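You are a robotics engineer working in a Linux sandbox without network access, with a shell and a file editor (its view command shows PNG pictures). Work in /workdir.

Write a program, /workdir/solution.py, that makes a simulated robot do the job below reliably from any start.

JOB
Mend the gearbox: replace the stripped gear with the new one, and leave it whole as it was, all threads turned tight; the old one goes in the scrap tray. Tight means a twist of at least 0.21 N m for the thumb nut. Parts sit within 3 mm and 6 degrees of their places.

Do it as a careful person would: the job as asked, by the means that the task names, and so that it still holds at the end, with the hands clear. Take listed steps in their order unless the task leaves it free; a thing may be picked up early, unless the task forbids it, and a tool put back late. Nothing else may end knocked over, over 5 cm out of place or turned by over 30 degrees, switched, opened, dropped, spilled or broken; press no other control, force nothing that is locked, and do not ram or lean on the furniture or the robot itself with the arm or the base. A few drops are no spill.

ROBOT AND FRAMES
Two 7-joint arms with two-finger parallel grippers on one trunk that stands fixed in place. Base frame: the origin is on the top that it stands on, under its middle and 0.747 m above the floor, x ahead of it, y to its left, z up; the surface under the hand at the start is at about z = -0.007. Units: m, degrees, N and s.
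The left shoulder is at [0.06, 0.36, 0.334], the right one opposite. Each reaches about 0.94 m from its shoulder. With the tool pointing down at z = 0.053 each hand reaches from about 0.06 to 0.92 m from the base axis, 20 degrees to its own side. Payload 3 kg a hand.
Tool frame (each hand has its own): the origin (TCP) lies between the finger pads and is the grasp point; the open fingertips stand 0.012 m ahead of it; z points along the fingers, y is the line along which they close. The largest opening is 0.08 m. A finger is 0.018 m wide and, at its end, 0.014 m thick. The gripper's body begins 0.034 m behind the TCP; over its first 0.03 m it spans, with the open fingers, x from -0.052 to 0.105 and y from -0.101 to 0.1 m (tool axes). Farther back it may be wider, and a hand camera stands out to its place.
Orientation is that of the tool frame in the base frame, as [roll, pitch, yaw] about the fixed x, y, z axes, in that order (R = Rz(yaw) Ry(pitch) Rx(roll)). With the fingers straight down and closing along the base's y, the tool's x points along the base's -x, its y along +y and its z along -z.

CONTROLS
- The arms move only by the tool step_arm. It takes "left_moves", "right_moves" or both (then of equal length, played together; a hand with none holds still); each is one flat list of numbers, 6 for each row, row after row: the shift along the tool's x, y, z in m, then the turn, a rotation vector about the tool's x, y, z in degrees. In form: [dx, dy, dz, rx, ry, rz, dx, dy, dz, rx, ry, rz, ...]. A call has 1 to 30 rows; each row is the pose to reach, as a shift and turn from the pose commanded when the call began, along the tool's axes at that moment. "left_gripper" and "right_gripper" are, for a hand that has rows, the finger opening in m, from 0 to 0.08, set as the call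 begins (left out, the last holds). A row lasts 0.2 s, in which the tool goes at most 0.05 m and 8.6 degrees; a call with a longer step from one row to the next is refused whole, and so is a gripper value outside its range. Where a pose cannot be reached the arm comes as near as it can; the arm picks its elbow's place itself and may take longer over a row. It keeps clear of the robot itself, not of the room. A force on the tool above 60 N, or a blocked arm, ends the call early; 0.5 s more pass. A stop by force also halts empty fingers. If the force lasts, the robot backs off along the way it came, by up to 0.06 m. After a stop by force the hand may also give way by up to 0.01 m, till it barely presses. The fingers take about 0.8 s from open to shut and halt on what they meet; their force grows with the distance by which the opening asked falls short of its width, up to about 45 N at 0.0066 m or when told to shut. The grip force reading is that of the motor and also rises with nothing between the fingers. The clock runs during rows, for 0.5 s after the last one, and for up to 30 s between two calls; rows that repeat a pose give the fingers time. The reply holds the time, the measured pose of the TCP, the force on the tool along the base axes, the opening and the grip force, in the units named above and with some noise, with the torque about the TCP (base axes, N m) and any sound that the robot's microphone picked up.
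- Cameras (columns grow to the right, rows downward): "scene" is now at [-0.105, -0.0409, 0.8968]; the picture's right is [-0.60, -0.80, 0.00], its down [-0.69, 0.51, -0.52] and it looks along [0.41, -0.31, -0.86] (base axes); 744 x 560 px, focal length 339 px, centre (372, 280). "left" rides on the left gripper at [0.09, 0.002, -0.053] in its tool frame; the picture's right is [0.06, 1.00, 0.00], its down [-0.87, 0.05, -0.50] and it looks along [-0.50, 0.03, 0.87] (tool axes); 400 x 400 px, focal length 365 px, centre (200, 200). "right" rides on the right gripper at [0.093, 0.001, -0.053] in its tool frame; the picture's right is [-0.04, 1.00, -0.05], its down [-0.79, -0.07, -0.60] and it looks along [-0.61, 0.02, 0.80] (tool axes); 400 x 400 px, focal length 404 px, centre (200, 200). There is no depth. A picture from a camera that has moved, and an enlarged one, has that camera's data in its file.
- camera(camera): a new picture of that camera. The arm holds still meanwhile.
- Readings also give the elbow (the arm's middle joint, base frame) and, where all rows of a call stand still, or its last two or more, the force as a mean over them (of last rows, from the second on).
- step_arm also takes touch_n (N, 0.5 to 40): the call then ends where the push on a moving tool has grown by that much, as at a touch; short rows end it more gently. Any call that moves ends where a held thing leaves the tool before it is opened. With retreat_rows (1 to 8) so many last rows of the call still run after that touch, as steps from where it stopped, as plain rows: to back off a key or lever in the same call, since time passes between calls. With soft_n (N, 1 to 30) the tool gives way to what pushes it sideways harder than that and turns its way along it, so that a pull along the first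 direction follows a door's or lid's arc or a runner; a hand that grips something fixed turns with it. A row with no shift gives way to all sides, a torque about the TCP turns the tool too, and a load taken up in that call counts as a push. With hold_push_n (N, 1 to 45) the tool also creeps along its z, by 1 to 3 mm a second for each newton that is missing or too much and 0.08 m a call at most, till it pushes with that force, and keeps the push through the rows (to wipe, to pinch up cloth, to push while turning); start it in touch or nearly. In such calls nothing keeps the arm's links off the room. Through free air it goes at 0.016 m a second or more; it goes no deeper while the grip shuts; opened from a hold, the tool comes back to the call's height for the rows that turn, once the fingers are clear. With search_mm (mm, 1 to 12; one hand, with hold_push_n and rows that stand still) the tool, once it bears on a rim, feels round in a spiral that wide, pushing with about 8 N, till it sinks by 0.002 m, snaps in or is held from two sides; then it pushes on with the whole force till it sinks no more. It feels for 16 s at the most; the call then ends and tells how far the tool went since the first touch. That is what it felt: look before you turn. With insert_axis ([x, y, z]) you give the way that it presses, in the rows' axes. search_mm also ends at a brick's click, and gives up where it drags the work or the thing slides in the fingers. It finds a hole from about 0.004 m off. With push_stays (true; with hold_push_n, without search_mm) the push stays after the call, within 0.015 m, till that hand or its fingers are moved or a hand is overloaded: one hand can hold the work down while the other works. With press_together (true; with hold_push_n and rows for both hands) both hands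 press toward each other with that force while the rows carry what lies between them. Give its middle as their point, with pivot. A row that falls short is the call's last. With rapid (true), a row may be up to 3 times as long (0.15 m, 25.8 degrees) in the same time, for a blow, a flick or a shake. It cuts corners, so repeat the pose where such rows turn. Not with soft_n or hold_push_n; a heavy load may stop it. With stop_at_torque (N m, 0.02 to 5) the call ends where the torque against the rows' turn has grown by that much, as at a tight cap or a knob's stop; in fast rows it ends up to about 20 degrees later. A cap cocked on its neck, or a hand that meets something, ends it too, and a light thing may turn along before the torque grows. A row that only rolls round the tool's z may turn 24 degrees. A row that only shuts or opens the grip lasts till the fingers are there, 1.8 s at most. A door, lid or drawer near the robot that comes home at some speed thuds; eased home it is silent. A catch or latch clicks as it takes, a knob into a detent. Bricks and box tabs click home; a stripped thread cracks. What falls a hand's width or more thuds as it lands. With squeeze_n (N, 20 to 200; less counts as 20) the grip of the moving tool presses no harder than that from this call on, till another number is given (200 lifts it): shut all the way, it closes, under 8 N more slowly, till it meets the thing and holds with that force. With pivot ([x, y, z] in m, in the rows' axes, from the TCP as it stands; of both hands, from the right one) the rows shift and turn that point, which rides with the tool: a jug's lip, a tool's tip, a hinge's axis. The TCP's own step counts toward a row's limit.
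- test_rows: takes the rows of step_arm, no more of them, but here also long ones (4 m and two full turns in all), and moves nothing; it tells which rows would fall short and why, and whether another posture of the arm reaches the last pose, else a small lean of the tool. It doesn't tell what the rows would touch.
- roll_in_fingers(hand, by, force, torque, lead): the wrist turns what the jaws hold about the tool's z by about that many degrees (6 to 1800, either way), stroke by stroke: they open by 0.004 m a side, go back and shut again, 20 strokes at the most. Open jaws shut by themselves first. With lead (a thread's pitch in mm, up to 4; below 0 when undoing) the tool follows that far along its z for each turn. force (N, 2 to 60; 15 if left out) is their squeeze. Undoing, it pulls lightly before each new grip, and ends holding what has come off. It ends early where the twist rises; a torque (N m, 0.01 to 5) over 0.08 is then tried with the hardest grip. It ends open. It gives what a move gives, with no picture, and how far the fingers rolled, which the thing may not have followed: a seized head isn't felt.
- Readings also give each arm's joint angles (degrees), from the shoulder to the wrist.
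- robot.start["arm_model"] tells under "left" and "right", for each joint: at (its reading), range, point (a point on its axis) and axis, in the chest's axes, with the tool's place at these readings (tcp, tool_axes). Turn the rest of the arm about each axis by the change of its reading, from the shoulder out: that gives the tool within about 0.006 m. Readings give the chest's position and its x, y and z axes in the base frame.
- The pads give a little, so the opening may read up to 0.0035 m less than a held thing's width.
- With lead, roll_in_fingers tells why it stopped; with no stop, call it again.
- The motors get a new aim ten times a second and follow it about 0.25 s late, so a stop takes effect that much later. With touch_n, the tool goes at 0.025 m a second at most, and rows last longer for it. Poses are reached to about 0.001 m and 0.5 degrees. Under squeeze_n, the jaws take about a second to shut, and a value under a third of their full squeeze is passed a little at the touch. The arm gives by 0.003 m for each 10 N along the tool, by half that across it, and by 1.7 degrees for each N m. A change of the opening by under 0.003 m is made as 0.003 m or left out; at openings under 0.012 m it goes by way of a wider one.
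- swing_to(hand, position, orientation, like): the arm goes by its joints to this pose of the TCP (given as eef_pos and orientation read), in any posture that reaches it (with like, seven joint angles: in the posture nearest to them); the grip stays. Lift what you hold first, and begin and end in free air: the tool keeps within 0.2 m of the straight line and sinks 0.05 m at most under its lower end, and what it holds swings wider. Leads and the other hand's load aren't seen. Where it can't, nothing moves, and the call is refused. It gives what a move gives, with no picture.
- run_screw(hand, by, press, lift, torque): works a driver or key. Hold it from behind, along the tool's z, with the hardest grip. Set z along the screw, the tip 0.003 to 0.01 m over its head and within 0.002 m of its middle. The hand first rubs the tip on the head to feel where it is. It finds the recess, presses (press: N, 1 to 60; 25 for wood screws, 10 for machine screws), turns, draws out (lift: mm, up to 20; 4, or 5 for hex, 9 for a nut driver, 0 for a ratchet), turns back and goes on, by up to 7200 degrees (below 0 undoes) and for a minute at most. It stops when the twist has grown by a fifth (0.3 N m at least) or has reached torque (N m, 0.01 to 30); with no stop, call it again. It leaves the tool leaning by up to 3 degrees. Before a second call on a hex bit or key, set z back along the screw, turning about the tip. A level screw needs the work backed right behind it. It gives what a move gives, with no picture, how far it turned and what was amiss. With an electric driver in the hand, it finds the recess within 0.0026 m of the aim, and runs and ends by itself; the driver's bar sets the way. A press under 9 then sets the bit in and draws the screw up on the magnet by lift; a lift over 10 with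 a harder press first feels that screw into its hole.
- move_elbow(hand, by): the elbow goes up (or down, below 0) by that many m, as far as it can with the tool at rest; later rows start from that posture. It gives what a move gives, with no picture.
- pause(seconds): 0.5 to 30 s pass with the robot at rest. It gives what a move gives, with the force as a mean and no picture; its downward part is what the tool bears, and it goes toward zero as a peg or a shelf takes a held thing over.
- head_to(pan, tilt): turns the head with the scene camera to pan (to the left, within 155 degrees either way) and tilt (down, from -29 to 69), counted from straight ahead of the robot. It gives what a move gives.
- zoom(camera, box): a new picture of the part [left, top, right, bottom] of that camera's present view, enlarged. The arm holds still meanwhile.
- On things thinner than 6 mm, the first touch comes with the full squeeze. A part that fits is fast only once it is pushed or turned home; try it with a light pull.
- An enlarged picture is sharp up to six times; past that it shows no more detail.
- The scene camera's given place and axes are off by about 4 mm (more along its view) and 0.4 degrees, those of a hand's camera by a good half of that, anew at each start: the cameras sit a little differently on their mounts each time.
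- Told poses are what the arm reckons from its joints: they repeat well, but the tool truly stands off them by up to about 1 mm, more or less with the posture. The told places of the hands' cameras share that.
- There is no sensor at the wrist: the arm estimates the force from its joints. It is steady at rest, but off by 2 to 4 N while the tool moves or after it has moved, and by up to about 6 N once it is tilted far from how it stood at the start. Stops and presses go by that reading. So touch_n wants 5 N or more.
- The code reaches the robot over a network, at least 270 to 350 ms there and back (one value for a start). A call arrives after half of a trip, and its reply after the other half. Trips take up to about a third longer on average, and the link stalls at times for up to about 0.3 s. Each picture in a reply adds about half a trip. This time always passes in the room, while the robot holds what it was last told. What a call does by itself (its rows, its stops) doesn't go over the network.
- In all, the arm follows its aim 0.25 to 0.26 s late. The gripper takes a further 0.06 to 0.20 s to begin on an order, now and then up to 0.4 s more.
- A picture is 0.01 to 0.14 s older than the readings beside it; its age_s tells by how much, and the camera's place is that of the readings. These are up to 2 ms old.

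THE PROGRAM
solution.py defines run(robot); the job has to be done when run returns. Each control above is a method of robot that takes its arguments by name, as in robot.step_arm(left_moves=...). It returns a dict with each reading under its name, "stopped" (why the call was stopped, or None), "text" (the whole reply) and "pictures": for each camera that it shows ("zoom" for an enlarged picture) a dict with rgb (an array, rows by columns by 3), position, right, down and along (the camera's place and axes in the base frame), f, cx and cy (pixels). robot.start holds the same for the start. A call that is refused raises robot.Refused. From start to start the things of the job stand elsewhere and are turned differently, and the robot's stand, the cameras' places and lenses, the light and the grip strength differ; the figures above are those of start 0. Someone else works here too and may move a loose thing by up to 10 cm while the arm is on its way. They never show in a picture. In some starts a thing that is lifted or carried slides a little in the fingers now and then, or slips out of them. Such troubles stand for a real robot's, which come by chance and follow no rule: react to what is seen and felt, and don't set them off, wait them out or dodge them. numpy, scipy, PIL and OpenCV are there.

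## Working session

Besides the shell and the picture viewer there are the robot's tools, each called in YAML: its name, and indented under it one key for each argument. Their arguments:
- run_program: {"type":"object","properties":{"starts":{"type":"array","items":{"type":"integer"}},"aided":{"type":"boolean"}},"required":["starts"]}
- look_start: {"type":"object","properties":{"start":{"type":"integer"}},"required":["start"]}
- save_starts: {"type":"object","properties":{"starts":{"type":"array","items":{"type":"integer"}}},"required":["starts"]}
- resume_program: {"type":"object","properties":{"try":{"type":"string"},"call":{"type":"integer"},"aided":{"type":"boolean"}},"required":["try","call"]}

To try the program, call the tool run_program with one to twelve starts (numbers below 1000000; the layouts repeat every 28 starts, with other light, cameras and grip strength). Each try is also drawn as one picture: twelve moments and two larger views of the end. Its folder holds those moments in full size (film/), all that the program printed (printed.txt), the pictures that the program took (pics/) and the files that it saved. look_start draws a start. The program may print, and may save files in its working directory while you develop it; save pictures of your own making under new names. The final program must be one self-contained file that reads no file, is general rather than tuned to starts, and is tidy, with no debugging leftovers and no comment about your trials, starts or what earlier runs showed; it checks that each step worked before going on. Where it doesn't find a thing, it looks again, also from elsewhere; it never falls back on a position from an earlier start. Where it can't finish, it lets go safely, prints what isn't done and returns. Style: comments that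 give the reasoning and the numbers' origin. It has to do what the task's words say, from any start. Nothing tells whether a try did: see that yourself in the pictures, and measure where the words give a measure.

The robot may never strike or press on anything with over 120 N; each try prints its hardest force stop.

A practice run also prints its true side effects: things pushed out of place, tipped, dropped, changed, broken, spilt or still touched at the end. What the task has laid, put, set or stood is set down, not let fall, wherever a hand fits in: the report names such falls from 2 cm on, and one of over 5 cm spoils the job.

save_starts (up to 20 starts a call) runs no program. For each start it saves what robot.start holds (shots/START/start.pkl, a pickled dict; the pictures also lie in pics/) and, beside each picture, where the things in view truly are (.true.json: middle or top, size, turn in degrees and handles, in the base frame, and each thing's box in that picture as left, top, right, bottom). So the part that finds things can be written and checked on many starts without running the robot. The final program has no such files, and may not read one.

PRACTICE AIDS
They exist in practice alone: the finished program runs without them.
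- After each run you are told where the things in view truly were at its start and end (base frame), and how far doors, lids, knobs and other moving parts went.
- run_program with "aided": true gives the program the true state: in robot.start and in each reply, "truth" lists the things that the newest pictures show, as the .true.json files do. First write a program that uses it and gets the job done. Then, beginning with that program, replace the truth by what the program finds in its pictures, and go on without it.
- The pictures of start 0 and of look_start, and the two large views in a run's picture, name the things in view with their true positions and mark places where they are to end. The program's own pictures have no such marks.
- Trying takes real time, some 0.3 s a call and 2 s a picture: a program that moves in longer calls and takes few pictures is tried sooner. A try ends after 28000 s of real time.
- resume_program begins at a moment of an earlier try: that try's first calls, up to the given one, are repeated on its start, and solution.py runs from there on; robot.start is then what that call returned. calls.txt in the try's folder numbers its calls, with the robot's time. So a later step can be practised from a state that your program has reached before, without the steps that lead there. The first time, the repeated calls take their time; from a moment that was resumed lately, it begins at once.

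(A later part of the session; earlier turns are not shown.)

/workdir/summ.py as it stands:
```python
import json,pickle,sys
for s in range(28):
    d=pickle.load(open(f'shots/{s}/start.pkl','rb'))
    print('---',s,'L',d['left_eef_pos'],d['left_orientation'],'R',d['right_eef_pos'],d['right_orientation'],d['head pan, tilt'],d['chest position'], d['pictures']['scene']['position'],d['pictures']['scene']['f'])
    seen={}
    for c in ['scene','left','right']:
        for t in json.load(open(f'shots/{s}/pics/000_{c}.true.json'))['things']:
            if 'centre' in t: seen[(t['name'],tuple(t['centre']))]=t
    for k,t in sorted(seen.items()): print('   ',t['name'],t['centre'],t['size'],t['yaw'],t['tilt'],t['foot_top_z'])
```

```bash
cd /workdir; sed -i "s/t\['size'\],t\['yaw'\],t\['tilt'\],t\['foot_top_z'\]/t.get('size'),t.get('yaw'),t.get('tilt'),t.get('foot_top_z')/; s/range(28)/range(5,28)/" summ.py; python3 summ.py | grep -v -e "step gear" -e "gear bridge" | cut -c1-150; cat shots/5/pics/*true.json | head -c 3000
```

```text
--- 5 L [0.5666, -0.0227, 0.2668] [180.0, 0.0, -180.0] R [0.3906, -0.5157, 0.2653] [180.0, 0.0, 180.0] [-45.4, 50.2] [0.0, -0.0, 0.3339] [-0.1054 -0.0
    gearbox housing [0.377, -0.363, 0.041] [0.196, 0.093, 0.097] -94.0 0 [-0.007, 0.09]
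    gearbox leaflet [0.647, -0.418, 0.133] [0.445, 0.204, 0.281] -84.0 0 [-0.007, 0.274]
    motor pinion [0.38, -0.314, 0.035] None None None None
    scrap tray [0.423, -0.655, 0.007] [0.114, 0.114, 0.028] 161.0 0 [-0.007, 0.021]
    stripped gear [0.375, -0.385, 0.052] [0.057, 0.057, 0.022] -94.0 0 [0.041, 0.063]
    thumb nut [0.371, -0.442, 0.086] [0.031, 0.031, 0.017] -86.0 0 [0.078, 0.094]
    thumb nut [0.383, -0.285, 0.085] [0.031, 0.031, 0.017] -94.0 0 [0.076, 0.093]
    wheel motor [0.304, 0.222, 0.018] [0.057, 0.043, 0.043] -85.0 0 [-0.003, 0.04]
--- 6 L [0.3131, 0.4188, 0.348] [180.0, -0.1, -180.0] R [0.4845, 0.0273, 0.2785] [-180.0, -0.1, -180.0] [7.7, 60.4] [0.0001, -0.0001, 0.334] [-0.0938 
    gearbox housing [0.215, 0.199, 0.036] [0.183, 0.087, 0.091] -70.0 0 [-0.009, 0.082]
    gearbox leaflet [0.483, 0.274, 0.122] [0.415, 0.19, 0.262] -73.0 0 [-0.009, 0.253]
    new gear [0.289, 0.03, 0.001] [0.053, 0.053, 0.02] -4.0 0 [-0.009, 0.011]
    scrap tray [0.268, -0.11, 0.005] [0.112, 0.112, 0.027] -30.0 0 [-0.009, 0.019]
    stripped gear [0.222, 0.18, 0.046] [0.053, 0.053, 0.02] -70.0 0 [0.036, 0.056]
    thumb nut [0.189, 0.268, 0.079] [0.029, 0.029, 0.015] -116.0 0 [0.071, 0.087]
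    thumb nut [0.241, 0.13, 0.079] [0.029, 0.029, 0.015] 177.0 0 [0.071, 0.087]
--- 7 L [0.5432, -0.0571, 0.2546] [-180.0, 0.0, -179.9] R [0.6949, -0.3598, 0.2548] [-180.0, 0.0, -180.0] [-52.9, 61.1] [0.0001, -0.0, 0.3339] [-0.120
    gearbox housing [0.265, -0.357, 0.044] [0.189, 0.09, 0.094] -155.0 0 [-0.003, 0.09]
    gearbox leaflet [0.583, -0.268, 0.121] [0.394, 0.181, 0.249] -89.0 0 [-0.003, 0.246]
    new gear [0.342, -0.505, 0.007] [0.055, 0.055, 0.021] 144.0 0 [-0.003, 0.018]
    stripped gear [0.246, -0.366, 0.054] [0.055, 0.055, 0.021] -155.0 0 [0.043, 0.064]
    thumb nut [0.334, -0.325, 0.086] [0.03, 0.03, 0.016] 80.0 0 [0.078, 0.094]
--- 8 L [0.6641, -0.0115, 0.2849] [-180.0, 0.0, -180.0] R [0.4709, -0.4956, 0.356] [180.0, 0.0, 180.0] [-45.6, 58.8] [-0.0, -0.0, 0.3338] [-0.112  -0.
    gearbox housing [0.318, -0.329, 0.043] [0.188, 0.089, 0.093] -84.0 0 [-0.004, 0.089]
    gearbox leaflet [0.586, -0.493, 0.136] [0.442, 0.203, 0.279] -85.0 0 [-0.004, 0.276]
    new gear [0.282, -0.551, 0.007] [0.055, 0.055, 0.021] -152.0 0 [-0.004, 0.017]
    scrap tray [0.332, -0.692, 0.01] [0.106, 0.106, 0.027] -55.0 0 [-0.004, 0.023]
    stripped gear [0.321, -0.35, 0.053] [0.055, 0.055, 0.021] -84.0 0 [0.042, 0.063]
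    thumb nut [0.31, -0.255, 0.085] [0.03, 0.03, 0.016] 145.0 0 [0.077, 0.093]
    thumb nut [0.326, -0.404, 0.085] [0.03, 0.03, 0.016] 127.0 0 [0.077, 0.093]
--- 9 L [0.5294, -0.0083, 0.2646] [180.0, 0.0, 180.0] R [0.3004, -0.4608, 0.3487] [-179.9, 0.1, 180.0] [-50.2, 63.6] [0.0001, 0.0002, 0.334] [-0.1197 
    control board [0.274, 0.25, 0.003] [0.057, 0.04, 0.02] -62.0 0 [-0.007, 0.013]
    gearbox housing [0.45, -0.339, 0.041] [0.193, 0.091, 0.095] -104.0 0 [-0.007, 0.088]
    gearbox leaflet [0.63, -0.18, 0.126] [0.421, 0.193, 0.266] -80.0 0 [-0.007, 0.259]
    motor pinion [0.462, -0.292, 0.035] None None None None
    new gear [0.327, -0.538, 0.004] [0.056, 0.056, 0.021] 104.0 0 [-0.007, 0.014]
    scrap tray [0.503, -0.549, 0.007] [0.106, 0.106, 0.028] -79.0 0 [-0.007, 0.021]
    stripped gear [0.445, -0.36, 0.051] [0.056, 0.056, 0.021] -104.0 0 [0.04, 0.061]
    thumb nut [0.432, -0.414, 0.084] [0.03, 0.03, 0.016] -176.0 0 [0.076, 0.092]
    thumb nut [0.469, -0.264, 0.084] [0.03, 0.03, 0.016] 173.0 0 [0.076, 0.092]
--- 10 L [0.5959, -0.0151, 0.2545] [179.9, 0.0, 179.9] R [0.4182, -0.4237, 0.3213] [-180.0, 0.1, -180.0] [-9.0, 67.7] [-0.0001, -0.0001, 0.3337] [-0.1
    gearbox housing [0.185, -0.04, 0.042] [0.184, 0.087, 0.091] -83.0 0 [-0.004, 0.087]
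    gearbox leaflet [0.588, -0.073, 0.134] [0.436, 0.2, 0.276] -96.0 0 [-0.004, 0.272]
    new gear [0.351, -0.087, 0.006] [0.053, 0.054, 0.02] -71.0 0 [-0.004, 0.017]
    scrap tray [0.275, -0.3, 0.011] [0.106, 0.106, 0.029] -14.0 0 [-0.004, 0.025]
    stripped gear [0.187, -0.06, 0.051] [0.053, 0.054, 0.02] -83.0 0 [0.041, 0.062]
    thumb nut [0.176, 0.034, 0.084] [0.029, 0.029, 0.016] -118.0 0 [0.076, 0.091]
    thumb nut [0.194, -0.113, 0.082] [0.029, 0.029, 0.016] -83.0 0 [0.075, 0.09]
--- 11 L [0.5548, -0.0737, 0.3068] [-180.0, 0.0, -180.0] R [0.472, -0.5082, 0.3369] [180.0, -0.1, -179.9] [-30.1, 53.1] [0.0, 0.0, 0.334] [-0.0953 -0.
    gearbox housing [0.418, -0.32, 0.043] [0.177, 0.084, 0.088] -96.0 0 [-0.001, 0.087]
    gearbox leaflet [0.644, -0.461, 0.134] [0.425, 0.195, 0.269] -84.0 0 [-0.001, 0.268]
    new gear [0.422, -0.649, 0.009] [0.051, 0.052, 0.02] 94.0 0 [-0.001, 0.019]
    scrap tray [0.315, -0.654, 0.013] [0.11, 0.11, 0.028] 16.0 0 [-0.001, 0.027]
    stripped gear [0.416, -0.34, 0.052] [0.051, 0.052, 0.02] -96.0 0 [0.043, 0.062]
    thumb nut [0.411, -0.391, 0.085] [0.028, 0.028, 0.015] -76.0 0 [0.077, 0.092]
    thumb nut [0.425, -0.25, 0.082] [0.028, 0.028, 0.015] -96.0 0 [0.075, 0.09]
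    wheel motor [0.345, 0.183, 0.025] [0.059, 0.044, 0.044] -86.0 0 [0.003, 0.047]
--- 12 L [0.5397, -0.0918, 0.2696] [-180.0, 0.0, -180.0] R [0.4518, -0.4941, 0.3097] [180.0, 0.0, 180.0] [-56.6, 66.4] [0.0001, -0.0, 0.3339] [-0.1274
    gearbox housing [0.34, -0.29, 0.045] [0.205, 0.097, 0.101] -99.0 0 [-0.005, 0.096]
    gearbox leaflet [0.547, -0.414, 0.134] [0.442, 0.203, 0.279] -88.0 0 [-0.005, 0.274]
    motor pinion [0.348, -0.239, 0.039] None None None None
    new gear [0.275, -0.671, 0.006] [0.059, 0.06, 0.023] -42.0 0 [-0.005, 0.017]
    scrap tray [0.259, -0.514, 0.009] [0.102, 0.102, 0.029] -9.0 0 [-0.005, 0.024]
    stripped gear [0.337, -0.312, 0.056] [0.059, 0.06, 0.023] -99.0 0 [0.045, 0.067]
    thumb nut [0.328, -0.371, 0.09] [0.032, 0.032, 0.017] -99.0 0 [0.082, 0.099]
    thumb nut [0.353, -0.209, 0.093] [0.032, 0.032, 0.017] -170.0 0 [0.084, 0.101]
--- 13 L [0.6308, -0.0453, 0.3158] [-179.9, 0.0, -179.9] R [0.4408, -0.529, 0.325] [-180.0, 0.0, -179.9] [-55.1, 58.2] [-0.0002, -0.0003, 0.3341] [-0.
    gearbox housing [0.281, -0.274, 0.045] [0.199, 0.094, 0.098] -50.0 0 [-0.004, 0.094]
    gearbox leaflet [0.592, -0.14, 0.137] [0.448, 0.206, 0.283] -92.0 0 [-0.004, 0.279]
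    new gear [0.411, -0.208, 0.007] [0.058, 0.058, 0.022] -179.0 0 [-0.004, 0.018]
    scrap tray [0.29, -0.488, 0.011] [0.112, 0.112, 0.03] -106.0 0 [-0.004, 0.026]
    stripped gear [0.295, -0.291, 0.055] [0.058, 0.058, 0.022] -50.0 0 [0.044, 0.066]
    thumb nut [0.23, -0.213, 0.089] [0.031, 0.031, 0.017] -50.0 0 [0.081, 0.097]
    thumb nut [0.332, -0.336, 0.089] [0.031, 0.031, 0.017] -50.0 0 [0.081, 0.097]
--- 14 L [0.5714, -0.0294, 0.2564] [-180.0, 0.0, 179.9] R [0.352, -0.4254, 0.2875] [-180.0, 0.1, -180.0] [-59.4, 65.2] [-0.0003, 0.0001, 0.334] [-0.12
    gearbox housing [0.222, -0.203, 0.045] [0.205, 0.097, 0.101] -49.0 0 [-0.006, 0.096]
    gearbox leaflet [0.534, -0.405, 0.132] [0.436, 0.2, 0.276] -96.0 0 [-0.006, 0.27]
    new gear [0.264, -0.435, 0.006] [0.059, 0.06, 0.023] 43.0 0 [-0.006, 0.017]
    stripped gear [0.237, -0.22, 0.056] [0.059, 0.06, 0.023] -49.0 0 [0.044, 0.067]
    thumb nut [0.169, -0.141, 0.092] [0.032, 0.032, 0.017] -31.0 0 [0.083, 0.1]
    thumb nut [0.276, -0.265, 0.092] [0.032, 0.032, 0.017] 118.0 0 [0.083, 0.101]
--- 15 L [0.518, -0.0971, 0.2861] [-180.0, 0.0, 180.0] R [0.433, -0.5049, 0.3137] [180.0, 0.0, -180.0] [-55.7, 64.6] [-0.0, 0.0001, 0.3338] [-0.1252 -
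    control board [0.269, 0.087, 0.002] [0.055, 0.039, 0.02] -111.0 0 [-0.008, 0.012]
    gearbox housing [0.397, -0.326, 0.039] [0.189, 0.089, 0.093] -35.0 0 [-0.008, 0.085]
    gearbox leaflet [0.65, -0.552, 0.13] [0.437, 0.2, 0.276] -87.0 0 [-0.008, 0.268]
    scrap tray [0.433, -0.656, 0.006] [0.103, 0.103, 0.027] 138.0 0 [-0.008, 0.019]
    stripped gear [0.415, -0.338, 0.049] [0.055, 0.055, 0.021] -35.0 0 [0.038, 0.059]
    thumb nut [0.336, -0.283, 0.081] [0.03, 0.03, 0.016] 142.0 0 [0.073, 0.089]
    thumb nut [0.459, -0.37, 0.081] [0.03, 0.03, 0.016] 77.0 0 [0.073, 0.089]
    wheel motor [0.325, 0.181, 0.018] [0.059, 0.044, 0.044] -86.0 0 [-0.004, 0.04]
--- 16 L [0.6278, -0.0556, 0.2949] [-179.9, 0.0, -179.8] R [0.3824, -0.5606, 0.2805] [-180.0, 0.0, -180.0] [-30.8, 57.0] [0.0002, -0.0, 0.334] [-0.099
    gearbox housing [0.38, -0.318, 0.04] [0.183, 0.087, 0.09] -63.0 0 [-0.005, 0.085]
    gearbox leaflet [0.59, -0.3, 0.133] [0.438, 0.201, 0.277] -84.0 0 [-0.005, 0.271]
    new gear [0.451, -0.562, 0.005] [0.053, 0.053, 0.02] 11.0 0 [-0.005, 0.015]
    scrap tray [0.46, -0.697, 0.009] [0.109, 0.109, 0.028] -77.0 0 [-0.005, 0.023]
    stripped gear [0.389, -0.336, 0.049] [0.053, 0.053, 0.02] -63.0 0 [0.039, 0.06]
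    thumb nut [0.346, -0.253, 0.08] [0.029, 0.029, 0.015] -63.0 0 [0.072, 0.088]
    thumb nut [0.413, -0.383, 0.081] [0.029, 0.029, 0.015] -157.0 0 [0.073, 0.089]
--- 17 L [0.5572, -0.0537, 0.3144] [180.0, 0.0, -180.0] R [0.4083, -0.533, 0.3182] [180.0, 0.0, -179.9] [-33.3, 66.3] [0.0001, -0.0, 0.3339] [-0.1097 
    gearbox housing [0.169, -0.165, 0.041] [0.183, 0.087, 0.091] -47.0 0 [-0.004, 0.087]
    gearbox leaflet [0.551, 0.007, 0.133] [0.435, 0.199, 0.275] -89.0 0 [-0.004, 0.271]
    new gear [0.338, -0.241, 0.006] [0.053, 0.053, 0.02] 177.0 0 [-0.004, 0.016]
    scrap tray [0.346, -0.371, 0.01] [0.108, 0.108, 0.029] -71.0 0 [-0.004, 0.025]
    stripped gear [0.183, -0.18, 0.051] [0.053, 0.053, 0.02] -47.0 0 [0.041, 0.061]
    thumb nut [0.119, -0.112, 0.082] [0.029, 0.029, 0.015] 75.0 0 [0.074, 0.09]
    thumb nut [0.22, -0.218, 0.084] [0.029, 0.029, 0.015] -72.0 0 [0.076, 0.092]
--- 18 L [0.4844, -0.0219, 0.2991] [-180.0, 0.0, 179.9] R [0.5733, -0.3602, 0.2409] [180.0, 0.0, 180.0] [-24.1, 65.3] [0.0, -0.0, 0.3338] [-0.1045 -0.
    gearbox housing [0.115, -0.175, 0.042] [0.181, 0.086, 0.09] -111.0 0 [-0.002, 0.087]
    gearbox leaflet [0.582, -0.156, 0.128] [0.413, 0.189, 0.261] -98.0 0 [-0.002, 0.258]
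    new gear [0.401, -0.213, 0.008] [0.053, 0.053, 0.02] -18.0 0 [-0.002, 0.018]
    scrap tray [0.374, -0.423, 0.011] [0.111, 0.111, 0.027] 156.0 0 [-0.002, 0.025]
    stripped gear [0.108, -0.194, 0.052] [0.053, 0.053, 0.02] -111.0 0 [0.042, 0.062]
    thumb nut [0.089, -0.243, 0.084] [0.029, 0.029, 0.015] 34.0 0 [0.076, 0.092]
    thumb nut [0.141, -0.108, 0.083] [0.029, 0.029, 0.015] 37.0 0 [0.075, 0.09]
--- 19 L [0.5348, -0.0454, 0.2882] [179.9, 0.0, 179.9] R [0.4187, -0.5254, 0.2514] [180.0, 0.0, 179.9] [-31.7, 56.4] [-0.0001, 0.0002, 0.334] [-0.0993
    control board [0.306, 0.206, 0.006] [0.055, 0.039, 0.02] -96.0 0 [-0.003, 0.016]
    gearbox housing [0.444, -0.257, 0.042] [0.185, 0.088, 0.092] -62.0 0 [-0.003, 0.088]
    gearbox leaflet [0.668, -0.385, 0.134] [0.436, 0.2, 0.275] -87.0 0 [-0.003, 0.272]
    new gear [0.317, -0.359, 0.007] [0.054, 0.054, 0.02] 137.0 0 [-0.003, 0.017]
    scrap tray [0.32, -0.629, 0.012] [0.119, 0.119, 0.03] -89.0 0 [-0.003, 0.027]
    stripped gear [0.454, -0.275, 0.052] [0.054, 0.054, 0.02] -62.0 0 [0.042, 0.062]
    thumb nut [0.409, -0.192, 0.084] [0.029, 0.029, 0.016] -76.0 0 [0.077, 0.092]
    thumb nut [0.479, -0.323, 0.083] [0.029, 0.029, 0.016] -62.0 0 [0.075, 0.091]
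--- 20 L [0.5892, -0.0627, 0.2861] [-180.0, 0.0, -180.0] R [0.3674, -0.5626, 0.277] [-180.0, 0.0, -180.0] [-37.3, 58.0] [0.0001, -0.0, 0.334] [-0.1046
    gearbox housing [0.368, -0.321, 0.043] [0.18, 0.085, 0.089] -114.0 0 [-0.002, 0.087]
    gearbox leaflet [0.572, -0.427, 0.139] [0.447, 0.205, 0.283] -97.0 0 [-0.002, 0.281]
    motor pinion [0.387, -0.279, 0.037] None None None None
    new gear [0.354, -0.546, 0.008] [0.052, 0.053, 0.02] 30.0 0 [-0.002, 0.018]
    scrap tray [0.274, -0.705, 0.013] [0.106, 0.106, 0.03] -128.0 0 [-0.002, 0.028]
    stripped gear [0.36, -0.339, 0.052] [0.052, 0.053, 0.02] -114.0 0 [0.042, 0.062]
    thumb nut [0.339, -0.387, 0.082] [0.028, 0.028, 0.015] -114.0 0 [0.075, 0.09]
    thumb nut [0.397, -0.254, 0.084] [0.028, 0.028, 0.015] -13.0 0 [0.076, 0.092]
--- 21 L [0.5522, -0.0922, 0.3209] [180.0, 0.0, 179.9] R [0.3574, -0.5417, 0.3518] [-180.0, -0.2, -179.9] [-54.4, 51.5] [-0.0002, -0.0, 0.334] [-0.115
    control board [0.264, 0.056, 0.005] [0.054, 0.038, 0.019] -113.0 0 [-0.004, 0.015]
    gearbox housing [0.358, -0.312, 0.04] [0.179, 0.085, 0.089] -99.0 0 [-0.004, 0.084]
    gearbox leaflet [0.548, -0.526, 0.13] [0.425, 0.195, 0.269] -94.0 0 [-0.004, 0.264]
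    motor pinion [0.365, -0.267, 0.034] None None None None
    scrap tray [0.282, -0.678, 0.009] [0.102, 0.102, 0.027] -75.0 0 [-0.004, 0.022]
    stripped gear [0.355, -0.331, 0.049] [0.052, 0.052, 0.02] -99.0 0 [0.039, 0.059]
    thumb nut [0.347, -0.382, 0.08] [0.028, 0.028, 0.015] -99.0 0 [0.072, 0.087]
    thumb nut [0.369, -0.241, 0.08] [0.028, 0.028, 0.015] -99.0 0 [0.072, 0.087]
--- 22 L [0.5304, -0.0849, 0.2993] [-179.9, 0.0, 180.0] R [0.4005, -0.5393, 0.2723] [-180.0, 0.0, -180.0] [-35.9, 63.0] [-0.0002, -0.0, 0.3341] [-0.10
    gearbox housing [0.276, -0.234, 0.042] [0.18, 0.085, 0.089] -66.0 0 [-0.002, 0.087]
    gearbox leaflet [0.6, -0.341, 0.141] [0.454, 0.208, 0.287] -84.0 0 [-0.002, 0.284]
    new gear [0.344, -0.437, 0.007] [0.052, 0.052, 0.02] -100.0 0 [-0.002, 0.017]
    scrap tray [0.24, -0.653, 0.011] [0.118, 0.118, 0.028] 12.0 0 [-0.002, 0.025]
    stripped gear [0.285, -0.252, 0.052] [0.052, 0.052, 0.02] -66.0 0 [0.042, 0.061]
    thumb nut [0.247, -0.169, 0.083] [0.028, 0.028, 0.015] -33.0 0 [0.075, 0.091]
    thumb nut [0.306, -0.3, 0.083] [0.028, 0.028, 0.015] -147.0 0 [0.075, 0.09]
--- 23 L [0.6124, -0.0244, 0.3228] [180.0, 0.0, -179.9] R [0.3583, -0.5515, 0.2737] [-180.0, -0.2, -179.9] [-30.6, 57.9] [-0.0001, 0.0001, 0.3339] [-0
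    gearbox housing [0.331, -0.28, 0.048] [0.196, 0.093, 0.097] -79.0 0 [0.0, 0.097]
    gearbox leaflet [0.615, -0.371, 0.13] [0.412, 0.189, 0.261] -85.0 0 [0.0, 0.26]
    new gear [0.333, -0.428, 0.01] [0.057, 0.057, 0.022] -144.0 0 [0.0, 0.021]
    scrap tray [0.45, -0.622, 0.013] [0.104, 0.104, 0.028] -123.0 0 [0.0, 0.027]
    stripped gear [0.335, -0.302, 0.058] [0.057, 0.057, 0.022] -79.0 0 [0.048, 0.069]
    thumb nut [0.317, -0.203, 0.092] [0.031, 0.031, 0.017] 11.0 0 [0.084, 0.1]
    thumb nut [0.345, -0.357, 0.094] [0.031, 0.031, 0.017] 151.0 0 [0.085, 0.102]
--- 24 L [0.4471, 0.4484, 0.2559] [180.0, -0.2, 179.8] R [0.5462, 0.0185, 0.2767] [-180.0, 0.0, 179.9] [18.8, 54.8] [0.0001, 0.0001, 0.334] [-0.0908  
    control board [0.266, 0.661, 0.0] [0.053, 0.038, 0.019] -109.0 0 [-0.01, 0.009]
    gearbox housing [0.314, 0.251, 0.037] [0.188, 0.089, 0.093] -56.0 0 [-0.01, 0.084]
    gearbox leaflet [0.516, 0.266, 0.117] [0.4, 0.183, 0.252] -82.0 0 [-0.01, 0.243]
    new gear [0.311, -0.114, 0.001] [0.055, 0.055, 0.021] -122.0 0 [-0.01, 0.011]
    scrap tray [0.496, -0.021, 0.004] [0.103, 0.103, 0.027] -67.0 0 [-0.01, 0.018]
    stripped gear [0.326, 0.233, 0.047] [0.055, 0.055, 0.021] -56.0 0 [0.037, 0.057]
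    thumb nut [0.273, 0.314, 0.079] [0.03, 0.03, 0.016] -56.0 0 [0.071, 0.087]
    thumb nut [0.356, 0.188, 0.08] [0.03, 0.03, 0.016] -120.0 0 [0.072, 0.088]
--- 25 L [0.4847, -0.022, 0.3238] [180.0, 0.0, -180.0] R [0.0688, -0.78, 0.2831] [-179.9, 0.0, -180.0] [-62.2, 58.4] [0.0001, 0.0, 0.3341] [-0.1278 -0
    gearbox housing [0.219, -0.322, 0.044] [0.185, 0.088, 0.092] -80.0 0 [-0.001, 0.09]
    scrap tray [0.237, -0.685, 0.012] [0.107, 0.107, 0.026] -111.0 0 [-0.001, 0.024]
    stripped gear [0.222, -0.343, 0.054] [0.054, 0.054, 0.02] -80.0 0 [0.044, 0.064]
    thumb nut [0.207, -0.249, 0.085] [0.029, 0.029, 0.016] -80.0 0 [0.077, 0.093]
    thumb nut [0.231, -0.395, 0.088] [0.029, 0.029, 0.016] -40.0 0 [0.08, 0.095]
    wheel motor [0.342, 0.27, 0.025] [0.062, 0.046, 0.046] -96.0 0 [0.002, 0.047]
--- 26 L [0.5581, -0.0448, 0.3023] [180.0, 0.1, 179.9] R [0.4506, -0.4982, 0.3117] [180.0, 0.0, -180.0] [-31.7, 60.0] [-0.0002, -0.0001, 0.3341] [-0.1
    gearbox housing [0.401, -0.275, 0.036] [0.184, 0.087, 0.091] -97.0 0 [-0.01, 0.081]
    gearbox leaflet [0.604, -0.361, 0.123] [0.421, 0.193, 0.266] -82.0 0 [-0.01, 0.256]
    motor pinion [0.406, -0.229, 0.03] None None None None
    new gear [0.218, -0.327, 0.0] [0.053, 0.054, 0.02] -16.0 0 [-0.01, 0.01]
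    scrap tray [0.24, -0.544, 0.003] [0.113, 0.113, 0.027] 8.0 0 [-0.01, 0.017]
    stripped gear [0.398, -0.296, 0.045] [0.053, 0.054, 0.02] -97.0 0 [0.035, 0.056]
    thumb nut [0.391, -0.348, 0.077] [0.029, 0.029, 0.016] 37.0 0 [0.069, 0.085]
    thumb nut [0.41, -0.202, 0.076] [0.029, 0.029, 0.016] -97.0 0 [0.069, 0.084]
--- 27 L [0.5681, -0.0935, 0.3576] [-179.9, 0.0, 180.0] R [0.3353, -0.4344, 0.3484] [-180.0, 0.0, -180.0] [-38.7, 55.8] [0.0001, 0.0001, 0.3341] [-0.1
    gearbox housing [0.353, -0.314, 0.042] [0.178, 0.084, 0.088] -93.0 0 [-0.002, 0.086]
    gearbox leaflet [0.599, -0.211, 0.142] [0.455, 0.208, 0.287] -80.0 0 [-0.002, 0.285]
    motor pinion [0.355, -0.269, 0.037] None None None None
    new gear [0.294, -0.463, 0.008] [0.051, 0.052, 0.02] 141.0 0 [-0.002, 0.018]
    scrap tray [0.441, -0.635, 0.013] [0.108, 0.108, 0.029] -83.0 0 [-0.002, 0.027]
    stripped gear [0.352, -0.334, 0.051] [0.051, 0.052, 0.02] -93.0 0 [0.042, 0.061]
    thumb nut [0.349, -0.385, 0.081] [0.028, 0.028, 0.015] -93.0 0 [0.074, 0.089]
    thumb nut [0.356, -0.243, 0.083] [0.028, 0.028, 0.015] -168.0 0 [0.076, 0.091]
{"time_s": 0.0, "things": [{"name": "gearbox housing", "centre": [0.377, -0.363, 0.041], "size": [0.196, 0.093, 0.097], "yaw": -94.0, "tilt": 0, "foot_top_z": [-0.007, 0.09]}, {"name": "step gear", "centre": [0.378, -0.348, 0.047], "size": [0.049, 0.049, 0.031], "yaw": -94.0, "tilt": 0, "foot_top_z": [0.031, 0.062]}, {"name": "gear bridge", "centre": [0.377, -0.363, 0.07], "size": [0.186, 0.027, 0.012], "yaw": -94.0, "tilt": 0, "foot_top_z": [0.064, 0.077]}, {"name": "thumb nut", "centre": [0.383, -0.285, 0.085], "size": [0.031, 0.031, 0.017], "yaw": -94.0, "tilt": 0, "foot_top_z": [0.076, 0.093]}, {"name": "thumb nut", "centre": [0.371, -0.442, 0.086], "size":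 [0.031, 0.031, 0.017], "yaw": -86.0, "tilt": 0, "foot_top_z": [0.078, 0.094]}, {"name": "stripped gear", "centre": [0.375, -0.385, 0.052], "size": [0.057, 0.057, 0.022], "yaw": -94.0, "tilt": 0, "foot_top_z": [0.041, 0.063]}, {"name": "scrap tray", "top": [0.423, -0.655, -0.003], "size": [0.103, 0.103], "yaw": 161.0}, {"name": "scrap tray", "centre": [0.423, -0.655, 0.007], "size": [0.114, 0.114, 0.028], "yaw": 161.0, "tilt": 0, "foot_top_z": [-0.007, 0.021]}, {"name": "motor pinion", "centre": [0.38, -0.314, 0.035], "moves": "turns", "axis": [0.0, 0.0, 1.0], "pivot": [0.38, -0.314, 0.031], "now": 0.0, "shut_open": [0.0, 360.0]}, {"name": "gearbox leaflet", "centre": [0.647, -0.418, 0.133], "size": [0.445, 0.204, 0.281], "yaw": -84.0, "tilt": 0, "foot_top_z": [-0.007, 0.274], "box": [0, 121, 52, 235]}, {"name": "wheel motor", "centre": [0.304, 0.222, 0.018], "size": [0.057, 0.043, 0.043], "yaw": -85.0, "tilt": 0, "foot_top_z": [-0.003, 0.04]}]}{"time_s": 0.0, "things": [{"name": "gearbox housing", "centre": [0.377, -0.363, 0.041], "size": [0.196, 0.093, 0.097], "yaw": -94.0, "tilt": 0, "foot_top_z": [-0.007, 0.09], "box": [277, 0, 400, 102]}, {"name": "step gear", "centre": [0.378, -0.348, 0.047], "size": [0.049, 0.049, 0.031], "yaw": -94.0, "tilt": 0, "foot_top_z": [0.031, 0.062]}, {"name": "gear bridge", "centre": [0.377, -0.363, 0.07], "size": [0.186, 0.027, 0.012], "yaw": -94.0, "tilt": 0, "foot_top_z": [0.064, 0.077], "box": [306, 30, 400, 80]}, {"name": "thumb nut", "centre": [0.383, -0.285, 0.085], "size": [0.031, 0.031, 0.017], "yaw": -94.0, "tilt": 0, "foot_top_z": [0.076, 0.093]}, {"name": "thumb nut", "centre": [0.371, -0.442, 0.086], "size": [0.031, 0.031, 0.017], "yaw": -86.0, "tilt": 0, "foot_top_z": [0.078, 0.094], "box": [314, 33, 373, 91]}, {"name": "stripped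 gear", "centre": [0.375, -0.385, 0.052], "size": [0.057, 0.057, 0.022], "yaw": -94.0, "tilt": 0, "foot_top_z": [0.041, 0.063], "box": [373, 9, 400, 89]}, {"name": "scrap tray", "top": [0.423, -0.655, -0.003], "size": [0.103, 0.103], "yaw": 161.0}, {"name": "scrap tray", "centre": [0.423, -0.655, 0.007], "size": [0.114, 0.114, 0.028], "yaw": 161.0, "tilt": 0, "foot_top_z": [-0.007, 0.021], "box": [0, 31, 137, 185]}, {"name": "motor pinion", "centre": [0.38, -0.314, 0.035], "moves": "turns", "axis": [0.0, 0.0, 1.0], "pi
```

```bash
cd /workdir; mkdir -p v; cat > mont.py <<'E'
import sys,cv2,numpy as np
def mont(files,out,cols,w=None):
    ims=[cv2.imread(f) if isinstance(f,str) else f for f in files]
    if w: ims=[cv2.resize(i,(w,int(i.shape[0]*w/i.shape[1])),interpolation=cv2.INTER_AREA if w<i.shape[1] else cv2.INTER_CUBIC) for i in ims]
    H=max(i.shape[0] for i in ims);W=max(i.shape[1] for i in ims)
    rows=(len(ims)+cols-1)//cols
    M=np.zeros((rows*H,cols*W,3),np.uint8)
    for k,i in enumerate(ims):
        i=i.copy()
        if isinstance(files[k],str): cv2.putText(i,'/'.join(files[k].split('/')[-3:]).replace('pics/','').replace('.png',''),(3,14),0,0.45,(0,255,255),1)
        M[k//cols*H:k//cols*H+i.shape[0],k%cols*W:k%cols*W+i.shape[1]]=i
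    cv2.imwrite(out,M)
if __name__=='__main__':
    mont(sys.argv[4:],sys.argv[1],int(sys.argv[2]),int(sys.argv[3]))
E
python3 mont.py v/a.png 3 620 shots/{1,2,3,4,5,6,7,8,9}/pics/000_scene.png; python3 mont.py v/b.png 3 620 shots/{10,11,12,13,14,15,16,17,18}/pics/000_scene.png;python3 mont.py v/c.png 3 620 shots/{19,20,21,22,23,24,25,26,27}/pics/000_scene.png
```

```text
(no output)
```

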